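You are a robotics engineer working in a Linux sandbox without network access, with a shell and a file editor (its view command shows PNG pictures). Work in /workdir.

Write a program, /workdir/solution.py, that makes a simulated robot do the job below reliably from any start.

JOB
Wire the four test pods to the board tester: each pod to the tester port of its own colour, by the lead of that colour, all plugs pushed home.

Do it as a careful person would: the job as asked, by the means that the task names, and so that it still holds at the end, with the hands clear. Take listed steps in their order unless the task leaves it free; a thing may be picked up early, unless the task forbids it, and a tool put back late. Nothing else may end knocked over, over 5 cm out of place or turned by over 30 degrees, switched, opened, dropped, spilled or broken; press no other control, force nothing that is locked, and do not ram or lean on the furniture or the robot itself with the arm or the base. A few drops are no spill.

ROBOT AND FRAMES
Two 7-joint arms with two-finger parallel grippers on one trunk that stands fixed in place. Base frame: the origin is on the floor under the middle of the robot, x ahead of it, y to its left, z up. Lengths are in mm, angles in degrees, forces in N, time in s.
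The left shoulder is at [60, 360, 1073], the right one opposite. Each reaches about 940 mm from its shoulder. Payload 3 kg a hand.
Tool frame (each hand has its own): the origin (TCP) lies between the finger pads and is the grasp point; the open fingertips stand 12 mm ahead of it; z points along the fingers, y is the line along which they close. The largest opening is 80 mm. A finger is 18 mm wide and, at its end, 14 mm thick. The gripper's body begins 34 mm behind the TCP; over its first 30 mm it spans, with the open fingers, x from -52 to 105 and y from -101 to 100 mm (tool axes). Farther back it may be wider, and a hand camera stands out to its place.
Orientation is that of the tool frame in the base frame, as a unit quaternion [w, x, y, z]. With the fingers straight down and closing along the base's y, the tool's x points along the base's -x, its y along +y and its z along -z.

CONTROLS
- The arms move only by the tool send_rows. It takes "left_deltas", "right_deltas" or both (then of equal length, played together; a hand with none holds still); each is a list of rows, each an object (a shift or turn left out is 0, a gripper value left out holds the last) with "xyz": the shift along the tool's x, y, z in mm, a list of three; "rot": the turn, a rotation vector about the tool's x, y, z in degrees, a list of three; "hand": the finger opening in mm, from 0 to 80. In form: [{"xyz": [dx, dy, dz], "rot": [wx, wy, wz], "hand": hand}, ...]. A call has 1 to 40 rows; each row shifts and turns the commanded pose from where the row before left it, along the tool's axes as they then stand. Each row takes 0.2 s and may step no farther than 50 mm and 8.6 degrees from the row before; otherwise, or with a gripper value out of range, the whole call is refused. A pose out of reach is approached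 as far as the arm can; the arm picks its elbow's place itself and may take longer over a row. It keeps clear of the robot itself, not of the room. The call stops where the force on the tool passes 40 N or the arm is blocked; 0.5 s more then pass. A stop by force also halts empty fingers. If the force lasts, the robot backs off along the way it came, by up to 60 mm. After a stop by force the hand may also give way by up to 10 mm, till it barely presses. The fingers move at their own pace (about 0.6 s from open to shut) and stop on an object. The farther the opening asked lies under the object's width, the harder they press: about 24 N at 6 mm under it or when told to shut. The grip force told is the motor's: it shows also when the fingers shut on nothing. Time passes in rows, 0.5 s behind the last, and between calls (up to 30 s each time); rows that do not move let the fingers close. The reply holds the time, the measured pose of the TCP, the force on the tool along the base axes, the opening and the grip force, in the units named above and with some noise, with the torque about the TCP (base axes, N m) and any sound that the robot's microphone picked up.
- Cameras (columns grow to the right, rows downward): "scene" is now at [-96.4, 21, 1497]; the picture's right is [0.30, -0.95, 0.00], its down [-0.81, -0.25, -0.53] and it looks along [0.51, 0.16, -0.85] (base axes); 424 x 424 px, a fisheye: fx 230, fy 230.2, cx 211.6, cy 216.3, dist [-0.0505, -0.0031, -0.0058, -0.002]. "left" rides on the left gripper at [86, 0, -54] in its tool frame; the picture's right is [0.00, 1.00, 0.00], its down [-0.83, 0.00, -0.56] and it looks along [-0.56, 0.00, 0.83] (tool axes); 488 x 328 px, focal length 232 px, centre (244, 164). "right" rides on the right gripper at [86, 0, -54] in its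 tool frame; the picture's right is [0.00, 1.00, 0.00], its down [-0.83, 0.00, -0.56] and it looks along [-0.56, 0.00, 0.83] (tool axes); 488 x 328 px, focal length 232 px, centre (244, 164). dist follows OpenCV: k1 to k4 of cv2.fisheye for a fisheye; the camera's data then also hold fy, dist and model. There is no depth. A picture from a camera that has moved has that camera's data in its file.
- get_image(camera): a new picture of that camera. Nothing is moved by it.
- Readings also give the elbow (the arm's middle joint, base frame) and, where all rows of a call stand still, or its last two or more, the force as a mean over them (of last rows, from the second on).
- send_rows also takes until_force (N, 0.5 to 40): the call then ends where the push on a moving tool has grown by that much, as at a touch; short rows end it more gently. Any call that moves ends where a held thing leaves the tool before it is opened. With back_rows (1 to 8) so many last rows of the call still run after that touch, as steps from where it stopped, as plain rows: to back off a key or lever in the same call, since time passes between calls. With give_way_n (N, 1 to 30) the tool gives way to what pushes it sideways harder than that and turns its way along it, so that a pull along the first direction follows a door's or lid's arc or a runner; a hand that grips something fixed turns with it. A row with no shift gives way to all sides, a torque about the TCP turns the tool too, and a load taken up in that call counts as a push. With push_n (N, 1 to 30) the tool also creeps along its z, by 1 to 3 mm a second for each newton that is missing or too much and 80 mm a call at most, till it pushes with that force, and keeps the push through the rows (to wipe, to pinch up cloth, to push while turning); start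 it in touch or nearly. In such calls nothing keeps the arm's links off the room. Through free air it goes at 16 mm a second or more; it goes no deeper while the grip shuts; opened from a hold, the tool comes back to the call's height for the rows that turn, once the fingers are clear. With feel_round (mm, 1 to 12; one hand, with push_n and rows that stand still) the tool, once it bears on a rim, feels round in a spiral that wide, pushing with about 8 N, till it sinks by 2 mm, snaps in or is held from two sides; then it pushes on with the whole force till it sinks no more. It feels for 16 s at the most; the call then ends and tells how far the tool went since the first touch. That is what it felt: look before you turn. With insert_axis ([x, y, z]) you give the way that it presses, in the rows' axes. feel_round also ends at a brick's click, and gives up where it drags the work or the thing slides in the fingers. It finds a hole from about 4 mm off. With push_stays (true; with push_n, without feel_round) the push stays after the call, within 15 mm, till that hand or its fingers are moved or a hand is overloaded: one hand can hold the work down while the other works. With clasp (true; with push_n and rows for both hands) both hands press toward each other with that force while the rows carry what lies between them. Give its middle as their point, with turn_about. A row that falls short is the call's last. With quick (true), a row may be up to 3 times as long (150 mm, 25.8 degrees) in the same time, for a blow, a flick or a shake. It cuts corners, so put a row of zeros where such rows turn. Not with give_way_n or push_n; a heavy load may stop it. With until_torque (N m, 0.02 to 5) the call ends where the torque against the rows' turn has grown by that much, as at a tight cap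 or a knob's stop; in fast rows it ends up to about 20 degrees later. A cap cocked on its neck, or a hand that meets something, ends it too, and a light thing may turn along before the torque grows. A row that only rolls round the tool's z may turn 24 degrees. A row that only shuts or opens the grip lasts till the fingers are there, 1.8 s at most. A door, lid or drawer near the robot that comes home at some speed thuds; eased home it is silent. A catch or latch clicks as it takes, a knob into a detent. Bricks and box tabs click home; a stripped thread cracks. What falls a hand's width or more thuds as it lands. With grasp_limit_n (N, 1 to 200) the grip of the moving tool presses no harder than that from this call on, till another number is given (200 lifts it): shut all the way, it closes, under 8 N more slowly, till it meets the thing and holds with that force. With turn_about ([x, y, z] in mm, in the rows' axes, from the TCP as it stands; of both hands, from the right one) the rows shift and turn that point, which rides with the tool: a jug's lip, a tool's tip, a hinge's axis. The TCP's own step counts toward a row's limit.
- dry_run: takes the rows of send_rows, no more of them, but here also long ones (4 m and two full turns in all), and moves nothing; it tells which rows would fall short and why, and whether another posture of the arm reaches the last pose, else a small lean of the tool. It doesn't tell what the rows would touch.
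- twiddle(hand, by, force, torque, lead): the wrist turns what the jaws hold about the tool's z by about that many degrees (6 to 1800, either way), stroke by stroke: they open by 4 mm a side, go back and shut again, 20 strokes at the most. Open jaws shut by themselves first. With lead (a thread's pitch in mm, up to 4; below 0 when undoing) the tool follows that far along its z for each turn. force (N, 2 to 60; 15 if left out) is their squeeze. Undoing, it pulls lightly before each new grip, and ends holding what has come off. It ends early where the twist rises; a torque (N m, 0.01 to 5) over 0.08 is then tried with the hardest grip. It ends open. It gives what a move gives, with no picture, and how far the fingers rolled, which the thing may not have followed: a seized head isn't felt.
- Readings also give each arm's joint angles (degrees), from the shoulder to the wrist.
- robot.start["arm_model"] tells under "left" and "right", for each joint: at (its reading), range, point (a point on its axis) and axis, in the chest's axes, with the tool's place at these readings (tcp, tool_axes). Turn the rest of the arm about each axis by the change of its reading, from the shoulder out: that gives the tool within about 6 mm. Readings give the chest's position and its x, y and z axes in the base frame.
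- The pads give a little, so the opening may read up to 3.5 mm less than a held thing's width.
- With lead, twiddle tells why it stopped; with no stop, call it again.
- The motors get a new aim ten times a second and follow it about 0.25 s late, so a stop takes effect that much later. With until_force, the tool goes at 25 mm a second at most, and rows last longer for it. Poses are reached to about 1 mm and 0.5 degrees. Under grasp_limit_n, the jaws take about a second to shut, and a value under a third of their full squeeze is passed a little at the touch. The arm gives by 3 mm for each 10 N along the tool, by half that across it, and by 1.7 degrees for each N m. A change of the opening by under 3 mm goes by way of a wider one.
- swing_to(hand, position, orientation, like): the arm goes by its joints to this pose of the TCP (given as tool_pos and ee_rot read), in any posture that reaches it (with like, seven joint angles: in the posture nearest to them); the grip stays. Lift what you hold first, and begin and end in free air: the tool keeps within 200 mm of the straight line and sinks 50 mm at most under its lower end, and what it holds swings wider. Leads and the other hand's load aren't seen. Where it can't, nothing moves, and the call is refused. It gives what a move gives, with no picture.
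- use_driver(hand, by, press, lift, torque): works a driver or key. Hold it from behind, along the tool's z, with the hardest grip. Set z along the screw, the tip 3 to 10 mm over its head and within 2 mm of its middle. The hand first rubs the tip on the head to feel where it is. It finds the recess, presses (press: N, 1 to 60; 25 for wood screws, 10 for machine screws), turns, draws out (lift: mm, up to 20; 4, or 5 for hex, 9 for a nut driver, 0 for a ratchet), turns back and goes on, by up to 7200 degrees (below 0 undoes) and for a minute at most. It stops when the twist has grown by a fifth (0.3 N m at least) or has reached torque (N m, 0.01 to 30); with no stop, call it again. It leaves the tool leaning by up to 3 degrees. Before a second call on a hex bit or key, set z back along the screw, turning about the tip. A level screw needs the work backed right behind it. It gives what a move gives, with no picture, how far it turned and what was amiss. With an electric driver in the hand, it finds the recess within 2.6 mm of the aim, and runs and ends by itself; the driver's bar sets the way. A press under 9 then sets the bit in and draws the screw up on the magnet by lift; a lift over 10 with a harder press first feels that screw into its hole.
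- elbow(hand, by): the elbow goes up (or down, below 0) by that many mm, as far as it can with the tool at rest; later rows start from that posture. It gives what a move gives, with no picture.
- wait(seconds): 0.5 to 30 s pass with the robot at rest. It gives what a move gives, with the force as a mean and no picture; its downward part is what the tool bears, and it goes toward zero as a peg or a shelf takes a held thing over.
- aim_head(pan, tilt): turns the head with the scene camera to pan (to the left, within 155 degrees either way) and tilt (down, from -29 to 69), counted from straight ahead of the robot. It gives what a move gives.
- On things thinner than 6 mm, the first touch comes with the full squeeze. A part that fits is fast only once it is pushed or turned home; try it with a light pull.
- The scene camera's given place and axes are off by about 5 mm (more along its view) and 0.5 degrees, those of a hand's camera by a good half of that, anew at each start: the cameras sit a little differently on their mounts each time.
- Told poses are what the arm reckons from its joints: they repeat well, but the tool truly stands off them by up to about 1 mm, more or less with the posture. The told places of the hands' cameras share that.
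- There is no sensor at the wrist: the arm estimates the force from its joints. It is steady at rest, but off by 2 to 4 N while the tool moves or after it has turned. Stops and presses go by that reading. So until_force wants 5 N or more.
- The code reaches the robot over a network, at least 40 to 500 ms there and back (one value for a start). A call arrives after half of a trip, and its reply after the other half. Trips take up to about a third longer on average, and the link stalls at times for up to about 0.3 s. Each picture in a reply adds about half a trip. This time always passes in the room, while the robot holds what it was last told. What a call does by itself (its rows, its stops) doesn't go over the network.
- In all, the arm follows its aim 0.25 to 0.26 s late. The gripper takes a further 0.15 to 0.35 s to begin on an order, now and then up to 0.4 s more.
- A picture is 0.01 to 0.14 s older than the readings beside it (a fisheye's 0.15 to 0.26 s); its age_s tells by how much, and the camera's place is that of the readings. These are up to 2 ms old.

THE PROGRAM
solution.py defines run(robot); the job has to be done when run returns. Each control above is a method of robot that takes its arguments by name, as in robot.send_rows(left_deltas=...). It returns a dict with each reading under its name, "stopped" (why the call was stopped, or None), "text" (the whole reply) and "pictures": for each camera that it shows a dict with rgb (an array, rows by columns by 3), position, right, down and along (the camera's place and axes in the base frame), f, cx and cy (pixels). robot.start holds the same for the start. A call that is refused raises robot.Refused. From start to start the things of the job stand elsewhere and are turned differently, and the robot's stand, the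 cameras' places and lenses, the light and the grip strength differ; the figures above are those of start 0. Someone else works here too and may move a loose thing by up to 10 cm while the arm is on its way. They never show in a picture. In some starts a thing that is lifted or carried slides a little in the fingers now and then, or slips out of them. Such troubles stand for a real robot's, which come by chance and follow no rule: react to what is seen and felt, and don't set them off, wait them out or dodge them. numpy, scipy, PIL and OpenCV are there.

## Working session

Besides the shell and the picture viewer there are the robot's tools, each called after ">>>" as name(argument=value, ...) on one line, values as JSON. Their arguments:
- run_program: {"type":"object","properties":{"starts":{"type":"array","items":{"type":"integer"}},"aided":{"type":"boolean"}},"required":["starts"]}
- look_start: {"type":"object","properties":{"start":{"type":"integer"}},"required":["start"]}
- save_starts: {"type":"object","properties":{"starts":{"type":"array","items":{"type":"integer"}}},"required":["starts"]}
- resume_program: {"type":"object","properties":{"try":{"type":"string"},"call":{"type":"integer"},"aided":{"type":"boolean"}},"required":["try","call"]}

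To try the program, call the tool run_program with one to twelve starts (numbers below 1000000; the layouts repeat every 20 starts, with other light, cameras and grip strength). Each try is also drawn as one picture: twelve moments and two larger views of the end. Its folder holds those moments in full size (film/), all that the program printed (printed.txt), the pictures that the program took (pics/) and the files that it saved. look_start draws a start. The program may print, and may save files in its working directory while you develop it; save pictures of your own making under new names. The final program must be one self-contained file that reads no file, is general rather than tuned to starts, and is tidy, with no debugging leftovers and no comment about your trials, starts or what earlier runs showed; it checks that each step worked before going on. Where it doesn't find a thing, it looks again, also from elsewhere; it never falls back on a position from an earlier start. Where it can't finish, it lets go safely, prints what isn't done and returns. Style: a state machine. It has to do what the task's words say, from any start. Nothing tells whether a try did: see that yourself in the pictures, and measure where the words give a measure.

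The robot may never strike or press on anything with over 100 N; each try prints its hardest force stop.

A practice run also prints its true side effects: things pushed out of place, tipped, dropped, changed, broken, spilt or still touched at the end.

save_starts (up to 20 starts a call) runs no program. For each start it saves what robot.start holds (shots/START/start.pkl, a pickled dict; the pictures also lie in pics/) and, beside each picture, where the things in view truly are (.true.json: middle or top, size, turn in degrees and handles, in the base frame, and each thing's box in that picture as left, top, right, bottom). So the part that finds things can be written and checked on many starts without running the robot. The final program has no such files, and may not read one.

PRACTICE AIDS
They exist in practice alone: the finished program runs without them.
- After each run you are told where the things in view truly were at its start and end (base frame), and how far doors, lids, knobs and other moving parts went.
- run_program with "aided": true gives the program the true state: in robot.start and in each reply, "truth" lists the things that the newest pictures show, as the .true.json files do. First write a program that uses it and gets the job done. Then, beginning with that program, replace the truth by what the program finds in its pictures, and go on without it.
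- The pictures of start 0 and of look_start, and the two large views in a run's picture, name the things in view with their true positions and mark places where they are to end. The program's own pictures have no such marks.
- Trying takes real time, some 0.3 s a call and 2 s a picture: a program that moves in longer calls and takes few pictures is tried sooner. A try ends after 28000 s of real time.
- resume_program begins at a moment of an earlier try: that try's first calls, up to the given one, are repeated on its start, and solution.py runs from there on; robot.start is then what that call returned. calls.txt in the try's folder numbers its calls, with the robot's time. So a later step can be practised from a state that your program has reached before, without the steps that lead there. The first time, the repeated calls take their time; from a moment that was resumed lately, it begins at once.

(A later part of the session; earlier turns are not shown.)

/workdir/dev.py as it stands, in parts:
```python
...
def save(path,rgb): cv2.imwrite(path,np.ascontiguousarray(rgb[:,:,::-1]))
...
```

View /workdir/sheet060.png

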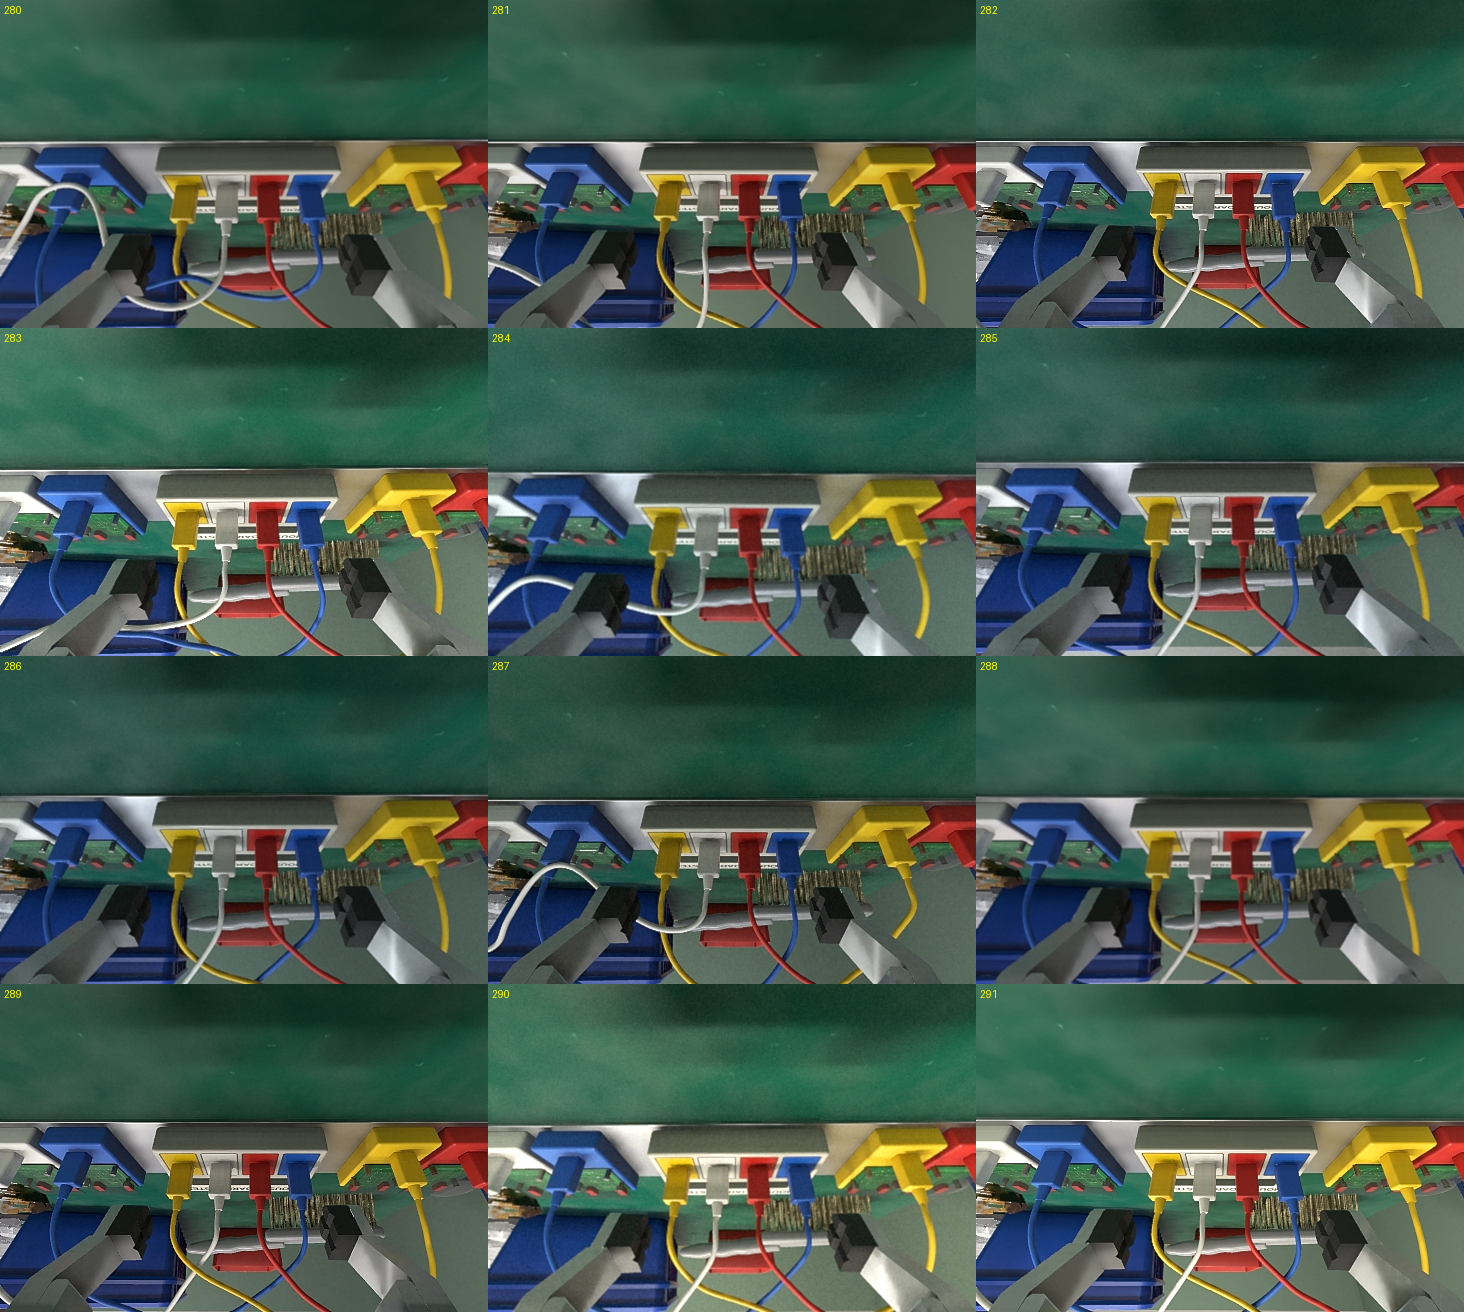

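>>> run_program(starts=[292,293,294,295,296,297,298,299,303,307,309,310])

```text
start 292: the program ran to its end; ended at 580 s after 341 calls; force stops 0; side effects: none; picture: runs/061_start292/film.png
truly, at the start (base frame, mm): white lead middle [525.0, -80.0, 763.0]; white plug middle [645.0, -201.0, 765.0], turned -135.0 degrees; red lead middle [616.0, -94.0, 763.0]; red plug middle [488.0, 20.0, 765.0], turned -132.0 degrees; red plug middle [743.0, -207.0, 765.0], turned -132.0 degrees; yellow lead middle [720.0, -93.0, 763.0]; yellow plug middle [607.0, 34.0, 765.0], turned -148.0 degrees; yellow plug middle [851.0, -202.0, 765.0], turned -130.0 degrees; blue lead middle [611.0, -25.0, 763.0]; blue plug middle [478.0, 82.0, 765.0], turned -130.0 degrees; blue plug middle [740.0, -137.0, 765.0], turned -132.0 degrees; hand brush middle [792.0, 198.0, 799.0], turned 143.0 degrees
truly, at the end (base frame, mm): white lead middle [783.0, -37.0, 880.0]; white plug middle [711.0, 16.0, 803.0], turned -46.0 degrees; white plug middle [828.0, -113.0, 797.0], turned 136.0 degrees; red lead middle [631.0, 115.0, 877.0]; red plug middle [559.0, 156.0, 797.0], turned -45.0 degrees; red plug middle [689.0, 39.0, 803.0], turned 136.0 degrees; yellow lead middle [678.0, 78.0, 873.0]; yellow plug middle [600.0, 115.0, 797.0], turned -45.0 degrees; yellow plug middle [734.0, -6.0, 803.0], turned 136.0 degrees; blue lead middle [745.0, 10.0, 872.0]; blue plug middle [665.0, 63.0, 803.0], turned -46.0 degrees; blue plug middle [787.0, -72.0, 797.0], turned 135.0 degrees; hand brush middle [792.0, 198.0, 799.0], turned 143.0 degrees

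start 293: the program ran to its end; ended at 602 s after 429 calls; force stops 0; side effects: none; picture: runs/061_start293/film.png
truly, at the start (base frame, mm): white lead middle [601.0, -122.0, 763.0]; white plug middle [474.0, -9.0, 765.0], turned -132.0 degrees; white plug middle [729.0, -236.0, 765.0], turned -132.0 degrees; red lead middle [538.0, -5.0, 763.0]; red plug middle [659.0, -125.0, 765.0], turned -135.0 degrees; yellow lead middle [672.0, -42.0, 763.0]; yellow plug middle [544.0, 71.0, 765.0], turned -132.0 degrees; yellow plug middle [799.0, -156.0, 765.0], turned -132.0 degrees; blue lead middle [602.0, 47.0, 763.0]; blue plug middle [724.0, -73.0, 765.0], turned -135.0 degrees; hand brush middle [756.0, 234.0, 799.0], turned 143.0 degrees
truly, at the end (base frame, mm): white lead middle [754.0, -23.0, 847.0]; white plug middle [675.0, 52.0, 803.0], turned -45.0 degrees; white plug middle [793.0, -77.0, 797.0], turned 135.0 degrees; red lead middle [590.0, 151.0, 878.0]; red plug middle [524.0, 191.0, 797.0], turned -45.0 degrees; red plug middle [653.0, 75.0, 803.0], turned 135.0 degrees; yellow lead middle [642.0, 110.0, 874.0]; yellow plug middle [565.0, 151.0, 797.0], turned -45.0 degrees; yellow plug middle [699.0, 30.0, 802.0], turned 135.0 degrees; blue lead middle [712.0, 48.0, 874.0]; blue plug middle [631.0, 98.0, 803.0], turned -44.0 degrees; blue plug middle [751.0, -36.0, 797.0], turned 136.0 degrees; hand brush middle [756.0, 234.0, 799.0], turned 143.0 degrees
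grip: the fingers met something on the way down
grip: the fingers met something on the way down

start 294: the program ran to its end; ended at 684 s after 389 calls; force stops 0; side effects: none; picture: runs/061_start294/film.png
truly, at the start (base frame, mm): white lead middle [568.0, -114.0, 763.0]; white plug middle [699.0, -223.0, 765.0], turned -131.0 degrees; red lead middle [448.0, -3.0, 763.0]; red plug middle [563.0, -128.0, 765.0], turned -137.0 degrees; yellow lead middle [506.0, -3.0, 763.0]; yellow plug middle [624.0, -126.0, 765.0], turned -136.0 degrees; blue lead middle [570.0, -8.0, 763.0]; blue plug middle [692.0, -126.0, 765.0], turned -134.0 degrees; hand brush middle [686.0, 234.0, 799.0], turned 143.0 degrees; reject bin middle [919.0, 396.0, 800.0], turned 132.0 degrees
truly, at the end (base frame, mm): white lead middle [670.0, 6.0, 846.0]; white plug middle [605.0, 52.0, 803.0], turned -45.0 degrees; white plug middle [722.0, -77.0, 797.0], turned 135.0 degrees; red lead middle [518.0, 151.0, 877.0]; red plug middle [453.0, 191.0, 797.0], turned -45.0 degrees; red plug middle [582.0, 74.0, 803.0], turned 135.0 degrees; yellow lead middle [566.0, 114.0, 871.0]; yellow plug middle [494.0, 151.0, 797.0], turned -45.0 degrees; yellow plug middle [628.0, 30.0, 802.0], turned 136.0 degrees; blue lead middle [641.0, 47.0, 873.0]; blue plug middle [559.0, 98.0, 803.0], turned -46.0 degrees; blue plug middle [681.0, -36.0, 797.0], turned 135.0 degrees; hand brush middle [686.0, 234.0, 799.0], turned 143.0 degrees
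insert: the white plug has slipped
carry: a move ended early: stopped in row 24 (right hand): the held thing left the tool; the commanded pose is now the measured one

start 295: the program ran to its end; ended at 506 s after 306 calls; force stops 0; side effects: none; picture: runs/061_start295/film.png
truly, at the start (base frame, mm): white lead middle [563.0, 14.0, 763.0]; white plug middle [441.0, 132.0, 765.0], turned -135.0 degrees; white plug middle [688.0, -103.0, 765.0], turned -130.0 degrees; red lead middle [499.0, 62.0, 763.0]; red plug middle [636.0, -39.0, 766.0], turned -128.0 degrees; yellow lead middle [566.0, 99.0, 763.0]; yellow plug middle [449.0, 222.0, 765.0], turned -136.0 degrees; yellow plug middle [684.0, -24.0, 765.0], turned -136.0 degrees; blue lead middle [627.0, 97.0, 763.0]; blue plug middle [505.0, 217.0, 765.0], turned -134.0 degrees; blue plug middle [748.0, -22.0, 765.0], turned -134.0 degrees; hand brush middle [721.0, 340.0, 799.0], turned 143.0 degrees
truly, at the end (base frame, mm): white lead middle [707.0, 112.0, 856.0]; white plug middle [641.0, 158.0, 802.0], turned -45.0 degrees; white plug middle [757.0, 29.0, 797.0], turned 135.0 degrees; red lead middle [554.0, 259.0, 877.0]; red plug middle [488.0, 298.0, 797.0], turned -45.0 degrees; red plug middle [617.0, 181.0, 803.0], turned 135.0 degrees; yellow lead middle [603.0, 219.0, 873.0]; yellow plug middle [530.0, 257.0, 797.0], turned -45.0 degrees; yellow plug middle [663.0, 135.0, 803.0], turned 136.0 degrees; blue lead middle [668.0, 163.0, 868.0]; blue plug middle [595.0, 204.0, 803.0], turned -47.0 degrees; blue plug middle [716.0, 70.0, 797.0], turned 135.0 degrees; hand brush middle [721.0, 340.0, 799.0], turned 143.0 degrees

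start 296: the program ran to its end; ended at 541 s after 363 calls; force stops 0; side effects: none; picture: runs/061_start296/film.png
truly, at the start (base frame, mm): white lead middle [531.0, -96.0, 763.0]; white plug middle [399.0, 11.0, 765.0], turned -133.0 degrees; white plug middle [662.0, -205.0, 765.0], turned -129.0 degrees; red lead middle [477.0, -40.0, 764.0]; red plug middle [368.0, 90.0, 765.0], turned -133.0 degrees; red plug middle [580.0, -175.0, 765.0], turned -141.0 degrees; yellow lead middle [531.0, -11.0, 763.0]; yellow plug middle [652.0, -131.0, 765.0], turned -135.0 degrees; blue lead middle [541.0, 26.0, 763.0]; blue plug middle [662.0, -94.0, 765.0], turned -135.0 degrees; hand brush middle [686.0, 234.0, 799.0], turned 143.0 degrees
truly, at the end (base frame, mm): white lead middle [671.0, 0.0, 839.0]; white plug middle [605.0, 52.0, 803.0], turned -44.0 degrees; white plug middle [722.0, -77.0, 797.0], turned 136.0 degrees; red lead middle [521.0, 148.0, 880.0]; red plug middle [454.0, 192.0, 797.0], turned -45.0 degrees; red plug middle [583.0, 75.0, 803.0], turned 135.0 degrees; yellow lead middle [567.0, 111.0, 875.0]; yellow plug middle [494.0, 151.0, 797.0], turned -45.0 degrees; yellow plug middle [628.0, 30.0, 803.0], turned 134.0 degrees; blue lead middle [626.0, 56.0, 870.0]; blue plug middle [560.0, 99.0, 803.0], turned -45.0 degrees; blue plug middle [681.0, -36.0, 797.0], turned 135.0 degrees; hand brush middle [686.0, 234.0, 799.0], turned 143.0 degrees

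start 297: the program ran to its end; ended at 596 s after 369 calls; force stops 0; side effects: none; picture: runs/061_start297/film.png
truly, at the start (base frame, mm): white lead middle [434.0, 25.0, 763.0]; white plug middle [314.0, 146.0, 765.0], turned -135.0 degrees; white plug middle [554.0, -96.0, 765.0], turned -135.0 degrees; red lead middle [515.0, 14.0, 763.0]; red plug middle [389.0, 130.0, 765.0], turned -133.0 degrees; red plug middle [640.0, -101.0, 765.0], turned -133.0 degrees; yellow lead middle [531.0, 60.0, 763.0]; yellow plug middle [410.0, 181.0, 765.0], turned -135.0 degrees; yellow plug middle [652.0, -60.0, 765.0], turned -135.0 degrees; blue lead middle [538.0, 109.0, 763.0]; blue plug middle [419.0, 230.0, 765.0], turned -135.0 degrees; blue plug middle [658.0, -13.0, 765.0], turned -135.0 degrees; hand brush middle [686.0, 304.0, 799.0], turned 143.0 degrees; scorched mouse shell middle [905.0, -14.0, 774.0], turned 107.0 degrees
truly, at the end (base frame, mm): white lead middle [678.0, 72.0, 879.0]; white plug middle [604.0, 123.0, 803.0], turned -45.0 degrees; white plug middle [722.0, -6.0, 797.0], turned 136.0 degrees; red lead middle [526.0, 225.0, 876.0]; red plug middle [453.0, 262.0, 797.0], turned -45.0 degrees; red plug middle [583.0, 145.0, 803.0], turned 135.0 degrees; yellow lead middle [569.0, 186.0, 871.0]; yellow plug middle [494.0, 221.0, 797.0], turned -46.0 degrees; yellow plug middle [628.0, 100.0, 803.0], turned 135.0 degrees; blue lead middle [639.0, 119.0, 875.0]; blue plug middle [561.0, 168.0, 803.0], turned -45.0 degrees; blue plug middle [681.0, 35.0, 796.0], turned 135.0 degrees; hand brush middle [686.0, 304.0, 799.0], turned 143.0 degrees

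start 298: the program ran to its end; ended at 544 s after 376 calls; force stops 0; side effects: none; picture: runs/061_start298/film.png
truly, at the start (base frame, mm): white lead middle [524.0, 15.0, 763.0]; white plug middle [401.0, 133.0, 765.0], turned -134.0 degrees; white plug middle [647.0, -103.0, 765.0], turned -134.0 degrees; red lead middle [524.0, 79.0, 763.0]; red plug middle [402.0, 198.0, 765.0], turned -134.0 degrees; red plug middle [646.0, -39.0, 765.0], turned -134.0 degrees; yellow lead middle [566.0, 95.0, 763.0]; yellow plug middle [446.0, 216.0, 765.0], turned -135.0 degrees; yellow plug middle [687.0, -25.0, 765.0], turned -135.0 degrees; blue lead middle [554.0, 168.0, 763.0]; blue plug middle [433.0, 288.0, 765.0], turned -135.0 degrees; blue plug middle [676.0, 49.0, 765.0], turned -135.0 degrees; hand brush middle [721.0, 340.0, 799.0], turned 143.0 degrees
truly, at the end (base frame, mm): white lead middle [716.0, 108.0, 878.0]; white plug middle [640.0, 158.0, 803.0], turned -45.0 degrees; white plug middle [757.0, 29.0, 797.0], turned 135.0 degrees; red lead middle [555.0, 259.0, 876.0]; red plug middle [488.0, 297.0, 797.0], turned -45.0 degrees; red plug middle [618.0, 181.0, 803.0], turned 135.0 degrees; yellow lead middle [608.0, 220.0, 872.0]; yellow plug middle [529.0, 257.0, 797.0], turned -45.0 degrees; yellow plug middle [663.0, 136.0, 802.0], turned 135.0 degrees; blue lead middle [673.0, 156.0, 873.0]; blue plug middle [595.0, 204.0, 803.0], turned -45.0 degrees; blue plug middle [716.0, 70.0, 797.0], turned 135.0 degrees; hand brush middle [721.0, 340.0, 799.0], turned 143.0 degrees
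carry: a move ended early: stopped in row 18 (right hand): the held thing left the tool; the commanded pose is now the measured one

start 299: the program ran to its end; ended at 709 s after 396 calls; force stops 0; side effects: none; picture: runs/061_start299/film.png
truly, at the start (base frame, mm): white lead middle [495.0, -103.0, 763.0]; white plug middle [369.0, 12.0, 765.0], turned -132.0 degrees; white plug middle [620.0, -218.0, 765.0], turned -132.0 degrees; red lead middle [465.0, 23.0, 763.0]; red plug middle [569.0, -113.0, 765.0], turned -143.0 degrees; yellow lead middle [559.0, -29.0, 763.0]; yellow plug middle [456.0, 107.0, 769.0], turned -146.0 degrees; yellow plug middle [675.0, -154.0, 765.0], turned -134.0 degrees; blue lead middle [548.0, 29.0, 763.0]; blue plug middle [427.0, 150.0, 766.0], turned -133.0 degrees; blue plug middle [669.0, -92.0, 765.0], turned -135.0 degrees; hand brush middle [686.0, 234.0, 799.0], turned 143.0 degrees
truly, at the end (base frame, mm): white lead middle [688.0, -9.0, 855.0]; white plug middle [605.0, 52.0, 802.0], turned -46.0 degrees; white plug middle [722.0, -77.0, 796.0], turned 135.0 degrees; red lead middle [524.0, 153.0, 877.0]; red plug middle [453.0, 192.0, 797.0], turned -45.0 degrees; red plug middle [583.0, 75.0, 803.0], turned 135.0 degrees; yellow lead middle [569.0, 115.0, 872.0]; yellow plug middle [494.0, 151.0, 797.0], turned -45.0 degrees; yellow plug middle [628.0, 30.0, 803.0], turned 136.0 degrees; blue lead middle [645.0, 58.0, 862.0]; blue plug middle [559.0, 98.0, 803.0], turned -46.0 degrees; blue plug middle [681.0, -36.0, 797.0], turned 136.0 degrees; hand brush middle [686.0, 234.0, 799.0], turned 143.0 degrees
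insert: the white plug has not snapped in

start 303: the program ran to its end; ended at 588 s after 324 calls; force stops 0; side effects: none; picture: runs/061_start303/film.png
truly, at the start (base frame, mm): white lead middle [507.0, -40.0, 763.0]; white plug middle [629.0, -160.0, 765.0], turned -138.0 degrees; red lead middle [577.0, -68.0, 763.0]; red plug middle [461.0, 58.0, 765.0], turned -139.0 degrees; red plug middle [687.0, -197.0, 765.0], turned -148.0 degrees; yellow lead middle [610.0, -32.0, 763.0]; yellow plug middle [484.0, 79.0, 766.0], turned -121.0 degrees; yellow plug middle [722.0, -159.0, 765.0], turned -141.0 degrees; blue lead middle [529.0, 70.0, 763.0]; blue plug middle [663.0, -34.0, 766.0], turned -127.0 degrees; hand brush middle [721.0, 269.0, 799.0], turned 143.0 degrees
truly, at the end (base frame, mm): white lead middle [715.0, 36.0, 879.0]; white plug middle [641.0, 88.0, 803.0], turned -45.0 degrees; white plug middle [757.0, -42.0, 797.0], turned 135.0 degrees; red lead middle [560.0, 190.0, 876.0]; red plug middle [489.0, 228.0, 797.0], turned -45.0 degrees; red plug middle [617.0, 110.0, 803.0], turned 134.0 degrees; yellow lead middle [608.0, 149.0, 872.0]; yellow plug middle [530.0, 186.0, 797.0], turned -45.0 degrees; yellow plug middle [663.0, 64.0, 803.0], turned 136.0 degrees; blue lead middle [672.0, 88.0, 872.0]; blue plug middle [595.0, 133.0, 803.0], turned -45.0 degrees; blue plug middle [716.0, -1.0, 797.0], turned 136.0 degrees; hand brush middle [721.0, 269.0, 799.0], turned 143.0 degrees

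start 307: the program ran to its end; ended at 661 s after 421 calls; force stops 0; side effects: none; picture: runs/061_start307/film.png
truly, at the start (base frame, mm): white lead middle [484.0, -97.0, 763.0]; white plug middle [610.0, -212.0, 765.0], turned -133.0 degrees; red lead middle [587.0, -90.0, 763.0]; red plug middle [499.0, 55.0, 768.0], turned -158.0 degrees; red plug middle [702.0, -215.0, 765.0], turned -135.0 degrees; yellow lead middle [481.0, 0.0, 763.0]; yellow plug middle [614.0, -105.0, 766.0], turned -130.0 degrees; blue lead middle [512.0, 26.0, 763.0]; blue plug middle [645.0, -80.0, 765.0], turned -128.0 degrees; hand brush middle [686.0, 234.0, 799.0], turned 143.0 degrees
truly, at the end (base frame, mm): white lead middle [686.0, 7.0, 873.0]; white plug middle [605.0, 52.0, 803.0], turned -45.0 degrees; white plug middle [722.0, -77.0, 797.0], turned 135.0 degrees; red lead middle [523.0, 152.0, 878.0]; red plug middle [453.0, 191.0, 797.0], turned -45.0 degrees; red plug middle [583.0, 75.0, 803.0], turned 135.0 degrees; yellow lead middle [585.0, 114.0, 868.0]; yellow plug middle [494.0, 151.0, 797.0], turned -44.0 degrees; yellow plug middle [628.0, 30.0, 803.0], turned 135.0 degrees; blue lead middle [642.0, 54.0, 871.0]; blue plug middle [561.0, 99.0, 803.0], turned -45.0 degrees; blue plug middle [681.0, -36.0, 797.0], turned 135.0 degrees; hand brush middle [686.0, 234.0, 799.0], turned 143.0 degrees

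start 309: the program ran to its end; ended at 534 s after 300 calls; force stops 0; side effects: none; picture: runs/061_start309/film.png
truly, at the start (base frame, mm): white lead middle [580.0, -97.0, 764.0]; white plug middle [721.0, -192.0, 765.0], turned -126.0 degrees; red lead middle [460.0, -10.0, 763.0]; red plug middle [568.0, -142.0, 767.0], turned -141.0 degrees; yellow lead middle [523.0, -68.0, 763.0]; yellow plug middle [624.0, -204.0, 765.0], turned -148.0 degrees; blue lead middle [516.0, 19.0, 763.0]; blue plug middle [645.0, -93.0, 765.0], turned -132.0 degrees; hand brush middle [686.0, 234.0, 799.0], turned 143.0 degrees; scorched mouse shell middle [905.0, -85.0, 774.0], turned 107.0 degrees; reject bin middle [919.0, 396.0, 800.0], turned 132.0 degrees
truly, at the end (base frame, mm): white lead middle [686.0, 6.0, 874.0]; white plug middle [605.0, 53.0, 803.0], turned -44.0 degrees; white plug middle [722.0, -77.0, 797.0], turned 135.0 degrees; red lead middle [520.0, 152.0, 877.0]; red plug middle [453.0, 191.0, 797.0], turned -45.0 degrees; red plug middle [583.0, 75.0, 803.0], turned 136.0 degrees; yellow lead middle [569.0, 114.0, 874.0]; yellow plug middle [494.0, 150.0, 797.0], turned -45.0 degrees; yellow plug middle [629.0, 31.0, 803.0], turned 135.0 degrees; blue lead middle [642.0, 50.0, 871.0]; blue plug middle [560.0, 97.0, 803.0], turned -45.0 degrees; blue plug middle [681.0, -36.0, 797.0], turned 135.0 degrees; hand brush middle [686.0, 234.0, 799.0], turned 143.0 degrees

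start 310: the program ran to its end; ended at 673 s after 432 calls; force stops 0; side effects: none; picture: runs/061_start310/film.png
truly, at the start (base frame, mm): white lead middle [458.0, -70.0, 763.0]; white plug middle [341.0, 54.0, 765.0], turned -137.0 degrees; white plug middle [575.0, -194.0, 765.0], turned -137.0 degrees; red lead middle [512.0, -65.0, 763.0]; red plug middle [396.0, 60.0, 765.0], turned -137.0 degrees; red plug middle [627.0, -191.0, 765.0], turned -137.0 degrees; yellow lead middle [595.0, -63.0, 763.0]; yellow plug middle [510.0, 85.0, 765.0], turned -155.0 degrees; yellow plug middle [696.0, -199.0, 765.0], turned -142.0 degrees; blue lead middle [486.0, 44.0, 763.0]; blue plug middle [611.0, -70.0, 766.0], turned -130.0 degrees; hand brush middle [686.0, 234.0, 799.0], turned 143.0 degrees; reject bin middle [919.0, 396.0, 800.0], turned 132.0 degrees
truly, at the end (base frame, mm): white lead middle [679.0, 0.0, 880.0]; white plug middle [606.0, 53.0, 803.0], turned -45.0 degrees; white plug middle [722.0, -77.0, 797.0], turned 136.0 degrees; red lead middle [522.0, 151.0, 878.0]; red plug middle [453.0, 191.0, 797.0], turned -45.0 degrees; red plug middle [583.0, 75.0, 802.0], turned 135.0 degrees; yellow lead middle [574.0, 115.0, 871.0]; yellow plug middle [495.0, 151.0, 797.0], turned -45.0 degrees; yellow plug middle [628.0, 30.0, 803.0], turned 135.0 degrees; blue lead middle [641.0, 51.0, 873.0]; blue plug middle [559.0, 98.0, 803.0], turned -46.0 degrees; blue plug middle [681.0, -36.0, 797.0], turned 135.0 degrees; hand brush middle [686.0, 234.0, 799.0], turned 143.0 degrees
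insert: the yellow plug has not snapped in
```

```bash
cd /workdir && for d in runs/061_start*; do echo "== $d: $(cat $d/printed.txt | tr '\n' '|')"; done; python3 - <<'E'
import glob,os
from PIL import Image, ImageDraw
ims=[]
for d in sorted(glob.glob('runs/061_start*')):
    f=Image.open(d+'/film.png').convert('RGB')
    ps=sorted(glob.glob(d+'/pics/*right.png'),key=lambda p:int(os.path.basename(p).split('_')[0]))
    row=Image.new('RGB',(488*3,150))
    for k,p in enumerate((ps[-1],ps[-3],ps[-5])):
        row.paste(Image.open(p).convert('RGB').crop((0,115,488,265)),(488*k,0))
    ImageDraw.Draw(row).text((4,4),d[-3:],fill=(255,255,0))
    ims.append(row)
sheet=Image.new('RGB',(488*3,150*12))
for i,im in enumerate(ims): sheet.paste(im,(0,i*150))
sheet.save('sheet061.png')
E
cmp solution.py runs/061_start310/solution.py && cmp solution.py runs/060_start280/solution.py && echo same
```

```text
== runs/061_start292: 
== runs/061_start293: grip: the fingers met something on the way down|grip: the fingers met something on the way down|
== runs/061_start294: insert: the white plug has slipped|carry: a move ended early: stopped in row 24 (right hand): the held thing left the tool; the commanded pose is now the measured one|
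== runs/061_start295: 
== runs/061_start296: 
== runs/061_start297: 
== runs/061_start298: carry: a move ended early: stopped in row 18 (right hand): the held thing left the tool; the commanded pose is now the measured one|
== runs/061_start299: insert: the white plug has not snapped in|
== runs/061_start303: 
== runs/061_start307: 
== runs/061_start309: 
== runs/061_start310: insert: the yellow plug has not snapped in|
same
```

View /workdir/sheet061.png

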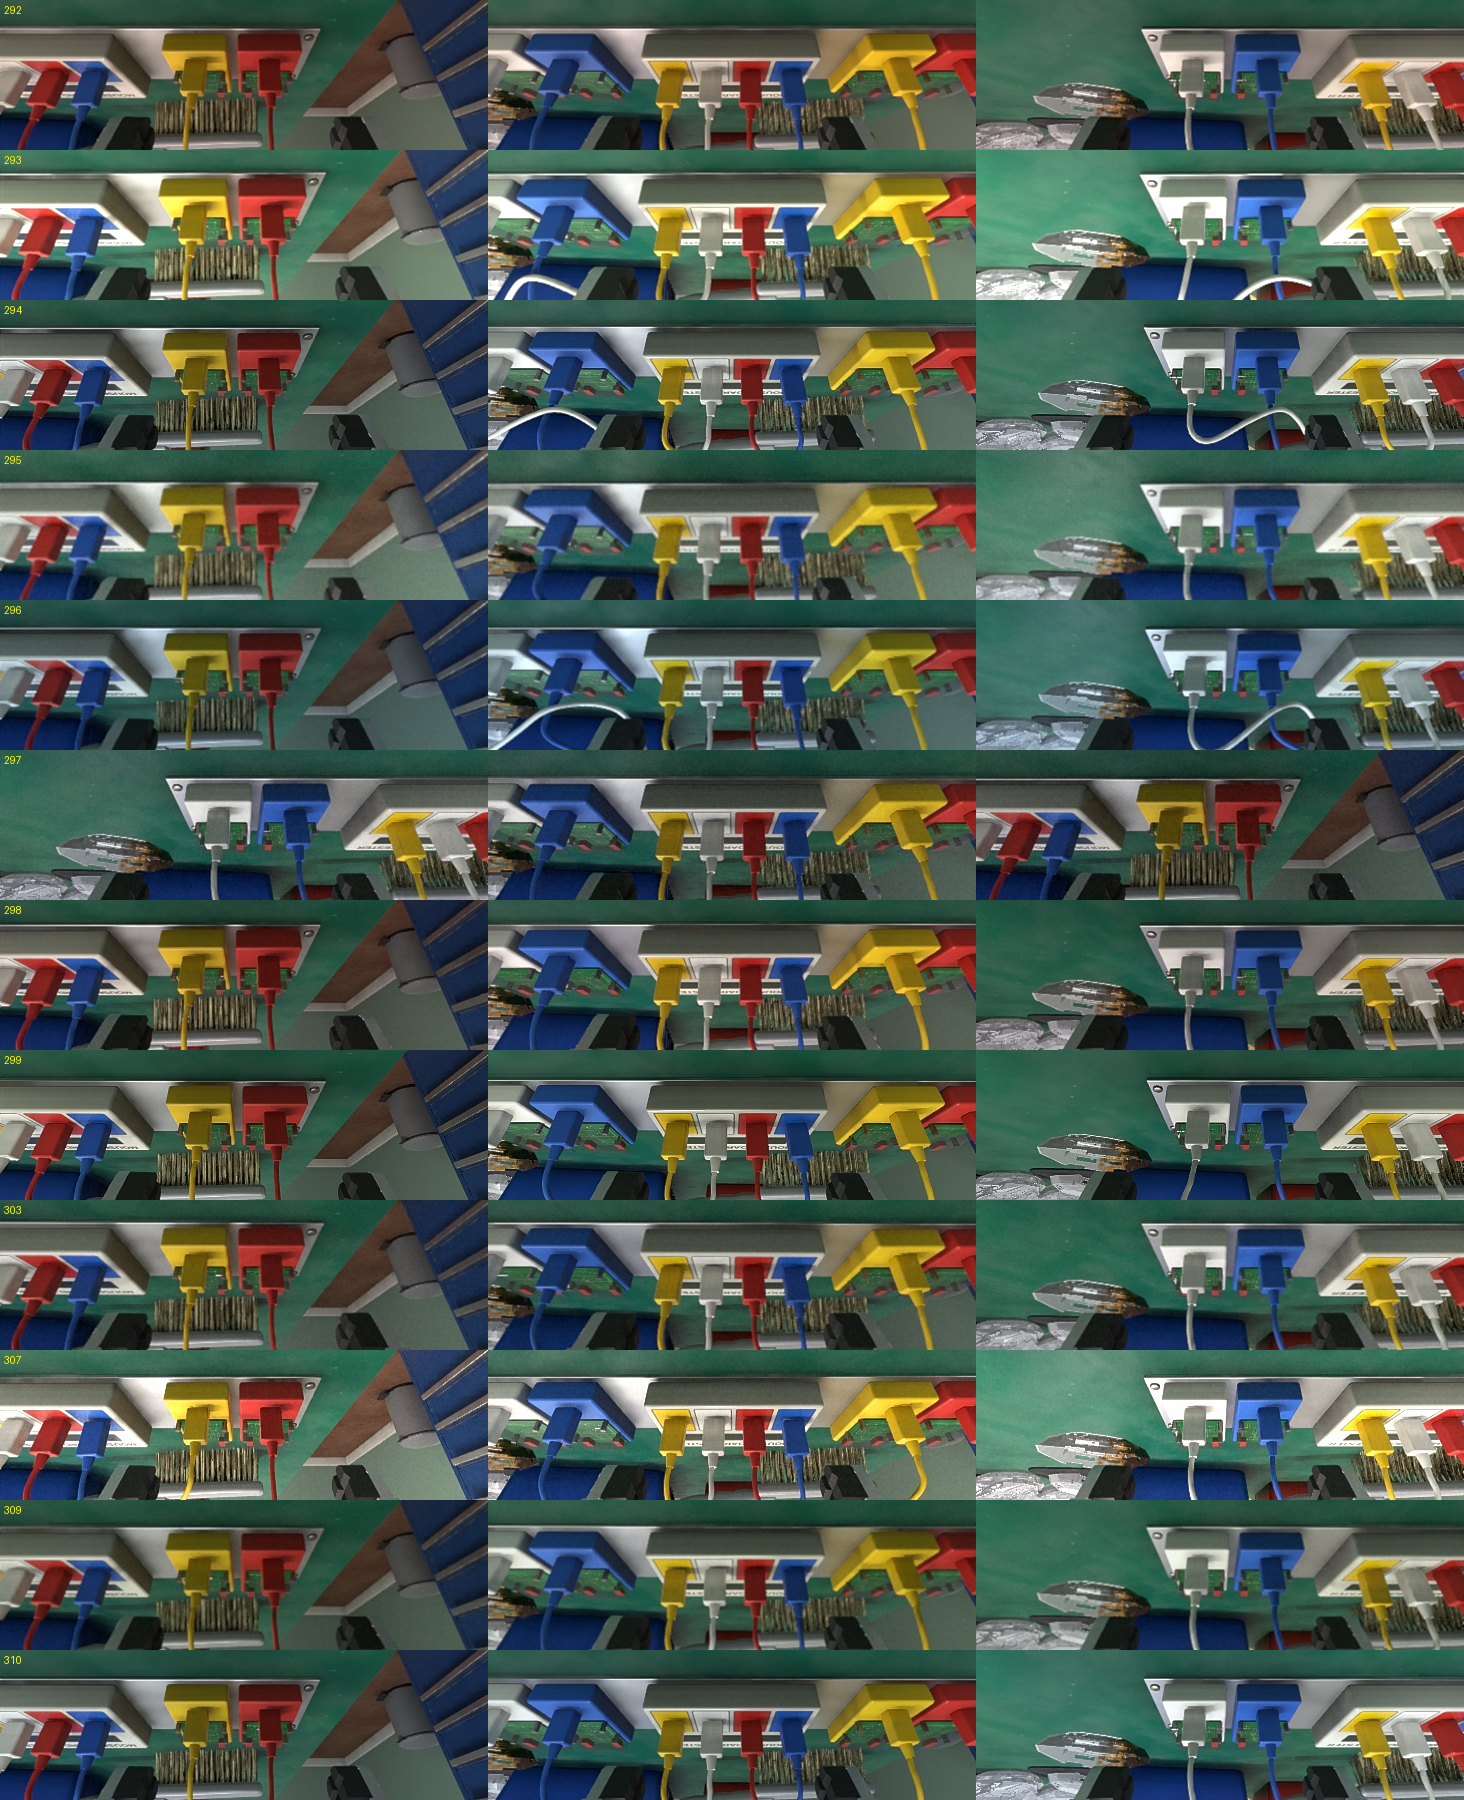

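```bash
cd /workdir && sed -n 1,30p solution.py && grep -n -i "trial\|start [0-9]\|debug\|todo\|truth\|\.save\|open(\|practice\|earlier run" solution.py; grep -n "print(" solution.py; tail -32 solution.py
```

```text
"""Wires four test pods to a board tester with the leads of their colours.

The right hand does the work. It finds the sockets and calibrates its camera on
them, takes each plug off the bench with the fingers leaning, turns it upright
and pushes it home. Lengths are in mm, angles in degrees, forces in N.
"""
import enum
import itertools
import re
from collections import Counter
from dataclasses import dataclass, field, replace

import cv2
import numpy as np
from scipy import ndimage, sparse
from scipy.optimize import least_squares
from scipy.sparse import csgraph
from scipy.spatial import cKDTree
from scipy.spatial.transform import Rotation

X, Y, UP = np.eye(3)
COLOURS = ("red", "yellow", "blue", "white")


# ---------------------------------------------------------------- geometry

def unit(v):
    v = np.asarray(v, float)
    return v / (np.linalg.norm(v, axis=-1, keepdims=True) + 1e-12)

1268:        trial = replace(task, grip=grip, socket=task.socket if grip == STEEP and not on_edge(task.plug) else None)
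1269:        place = self.find_place(trial, grip.on(task.plug, self.bench))
1045:            print(f"{state.name.lower()}: {setback}")
1093:        print(f"a {self.colours[socket]} plug has come out")
1625:            print("not done: the tester and its pods were not found, so no lead is plugged in")
1630:                print(f"not done: the {name} has no plug")
1632:                print(f"not done: the plug in the {name} does not look pushed home")
        over = Pose(at_height(top.p, entry.p[2]), axes)
        arm.move(entry.shifted(18.0 * self.front), entry, step=10.0)
        arm.move(over)
        arm.grip(8.5)
        arm.touch(top.shifted(-16.0 * UP), 17.0)
        if arm.pose.p[2] < top.p[2] - 7.0:
            self.lose(socket)
        arm.move(over, opening=14.0)
        arm.move(over.shifted(18.0 * self.front + 2.0 * UP), outside, step=12.0)
        return State.PRESS if self.may_press() else self.leave()

    def finish(self):
        if self.colours is None:
            print("not done: the tester and its pods were not found, so no lead is plugged in")
            return State.DONE
        for socket, colour in enumerate(self.colours):
            name = f"{colour} {'pod' if abs(SOCKETS[socket, 0]) > 100 else 'port of the tester'}"
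            if socket not in self.seated:
                print(f"not done: the {name} has no plug")
            elif socket in self.doubtful:
                print(f"not done: the plug in the {name} does not look pushed home")
        self.arm.grip(max(CAGE, self.arm.opening))
        self.back_away()
        self.leave()
        self.arm.drift(self.rig @ Pose(np.array([0.0, -160.0, 250.0]), leaning(-Y, 0.0)))
        return State.DONE


def run(robot):
    job, state = Job(robot), State.SURVEY
    while state is not State.DONE:
        state = job.step(state)
```

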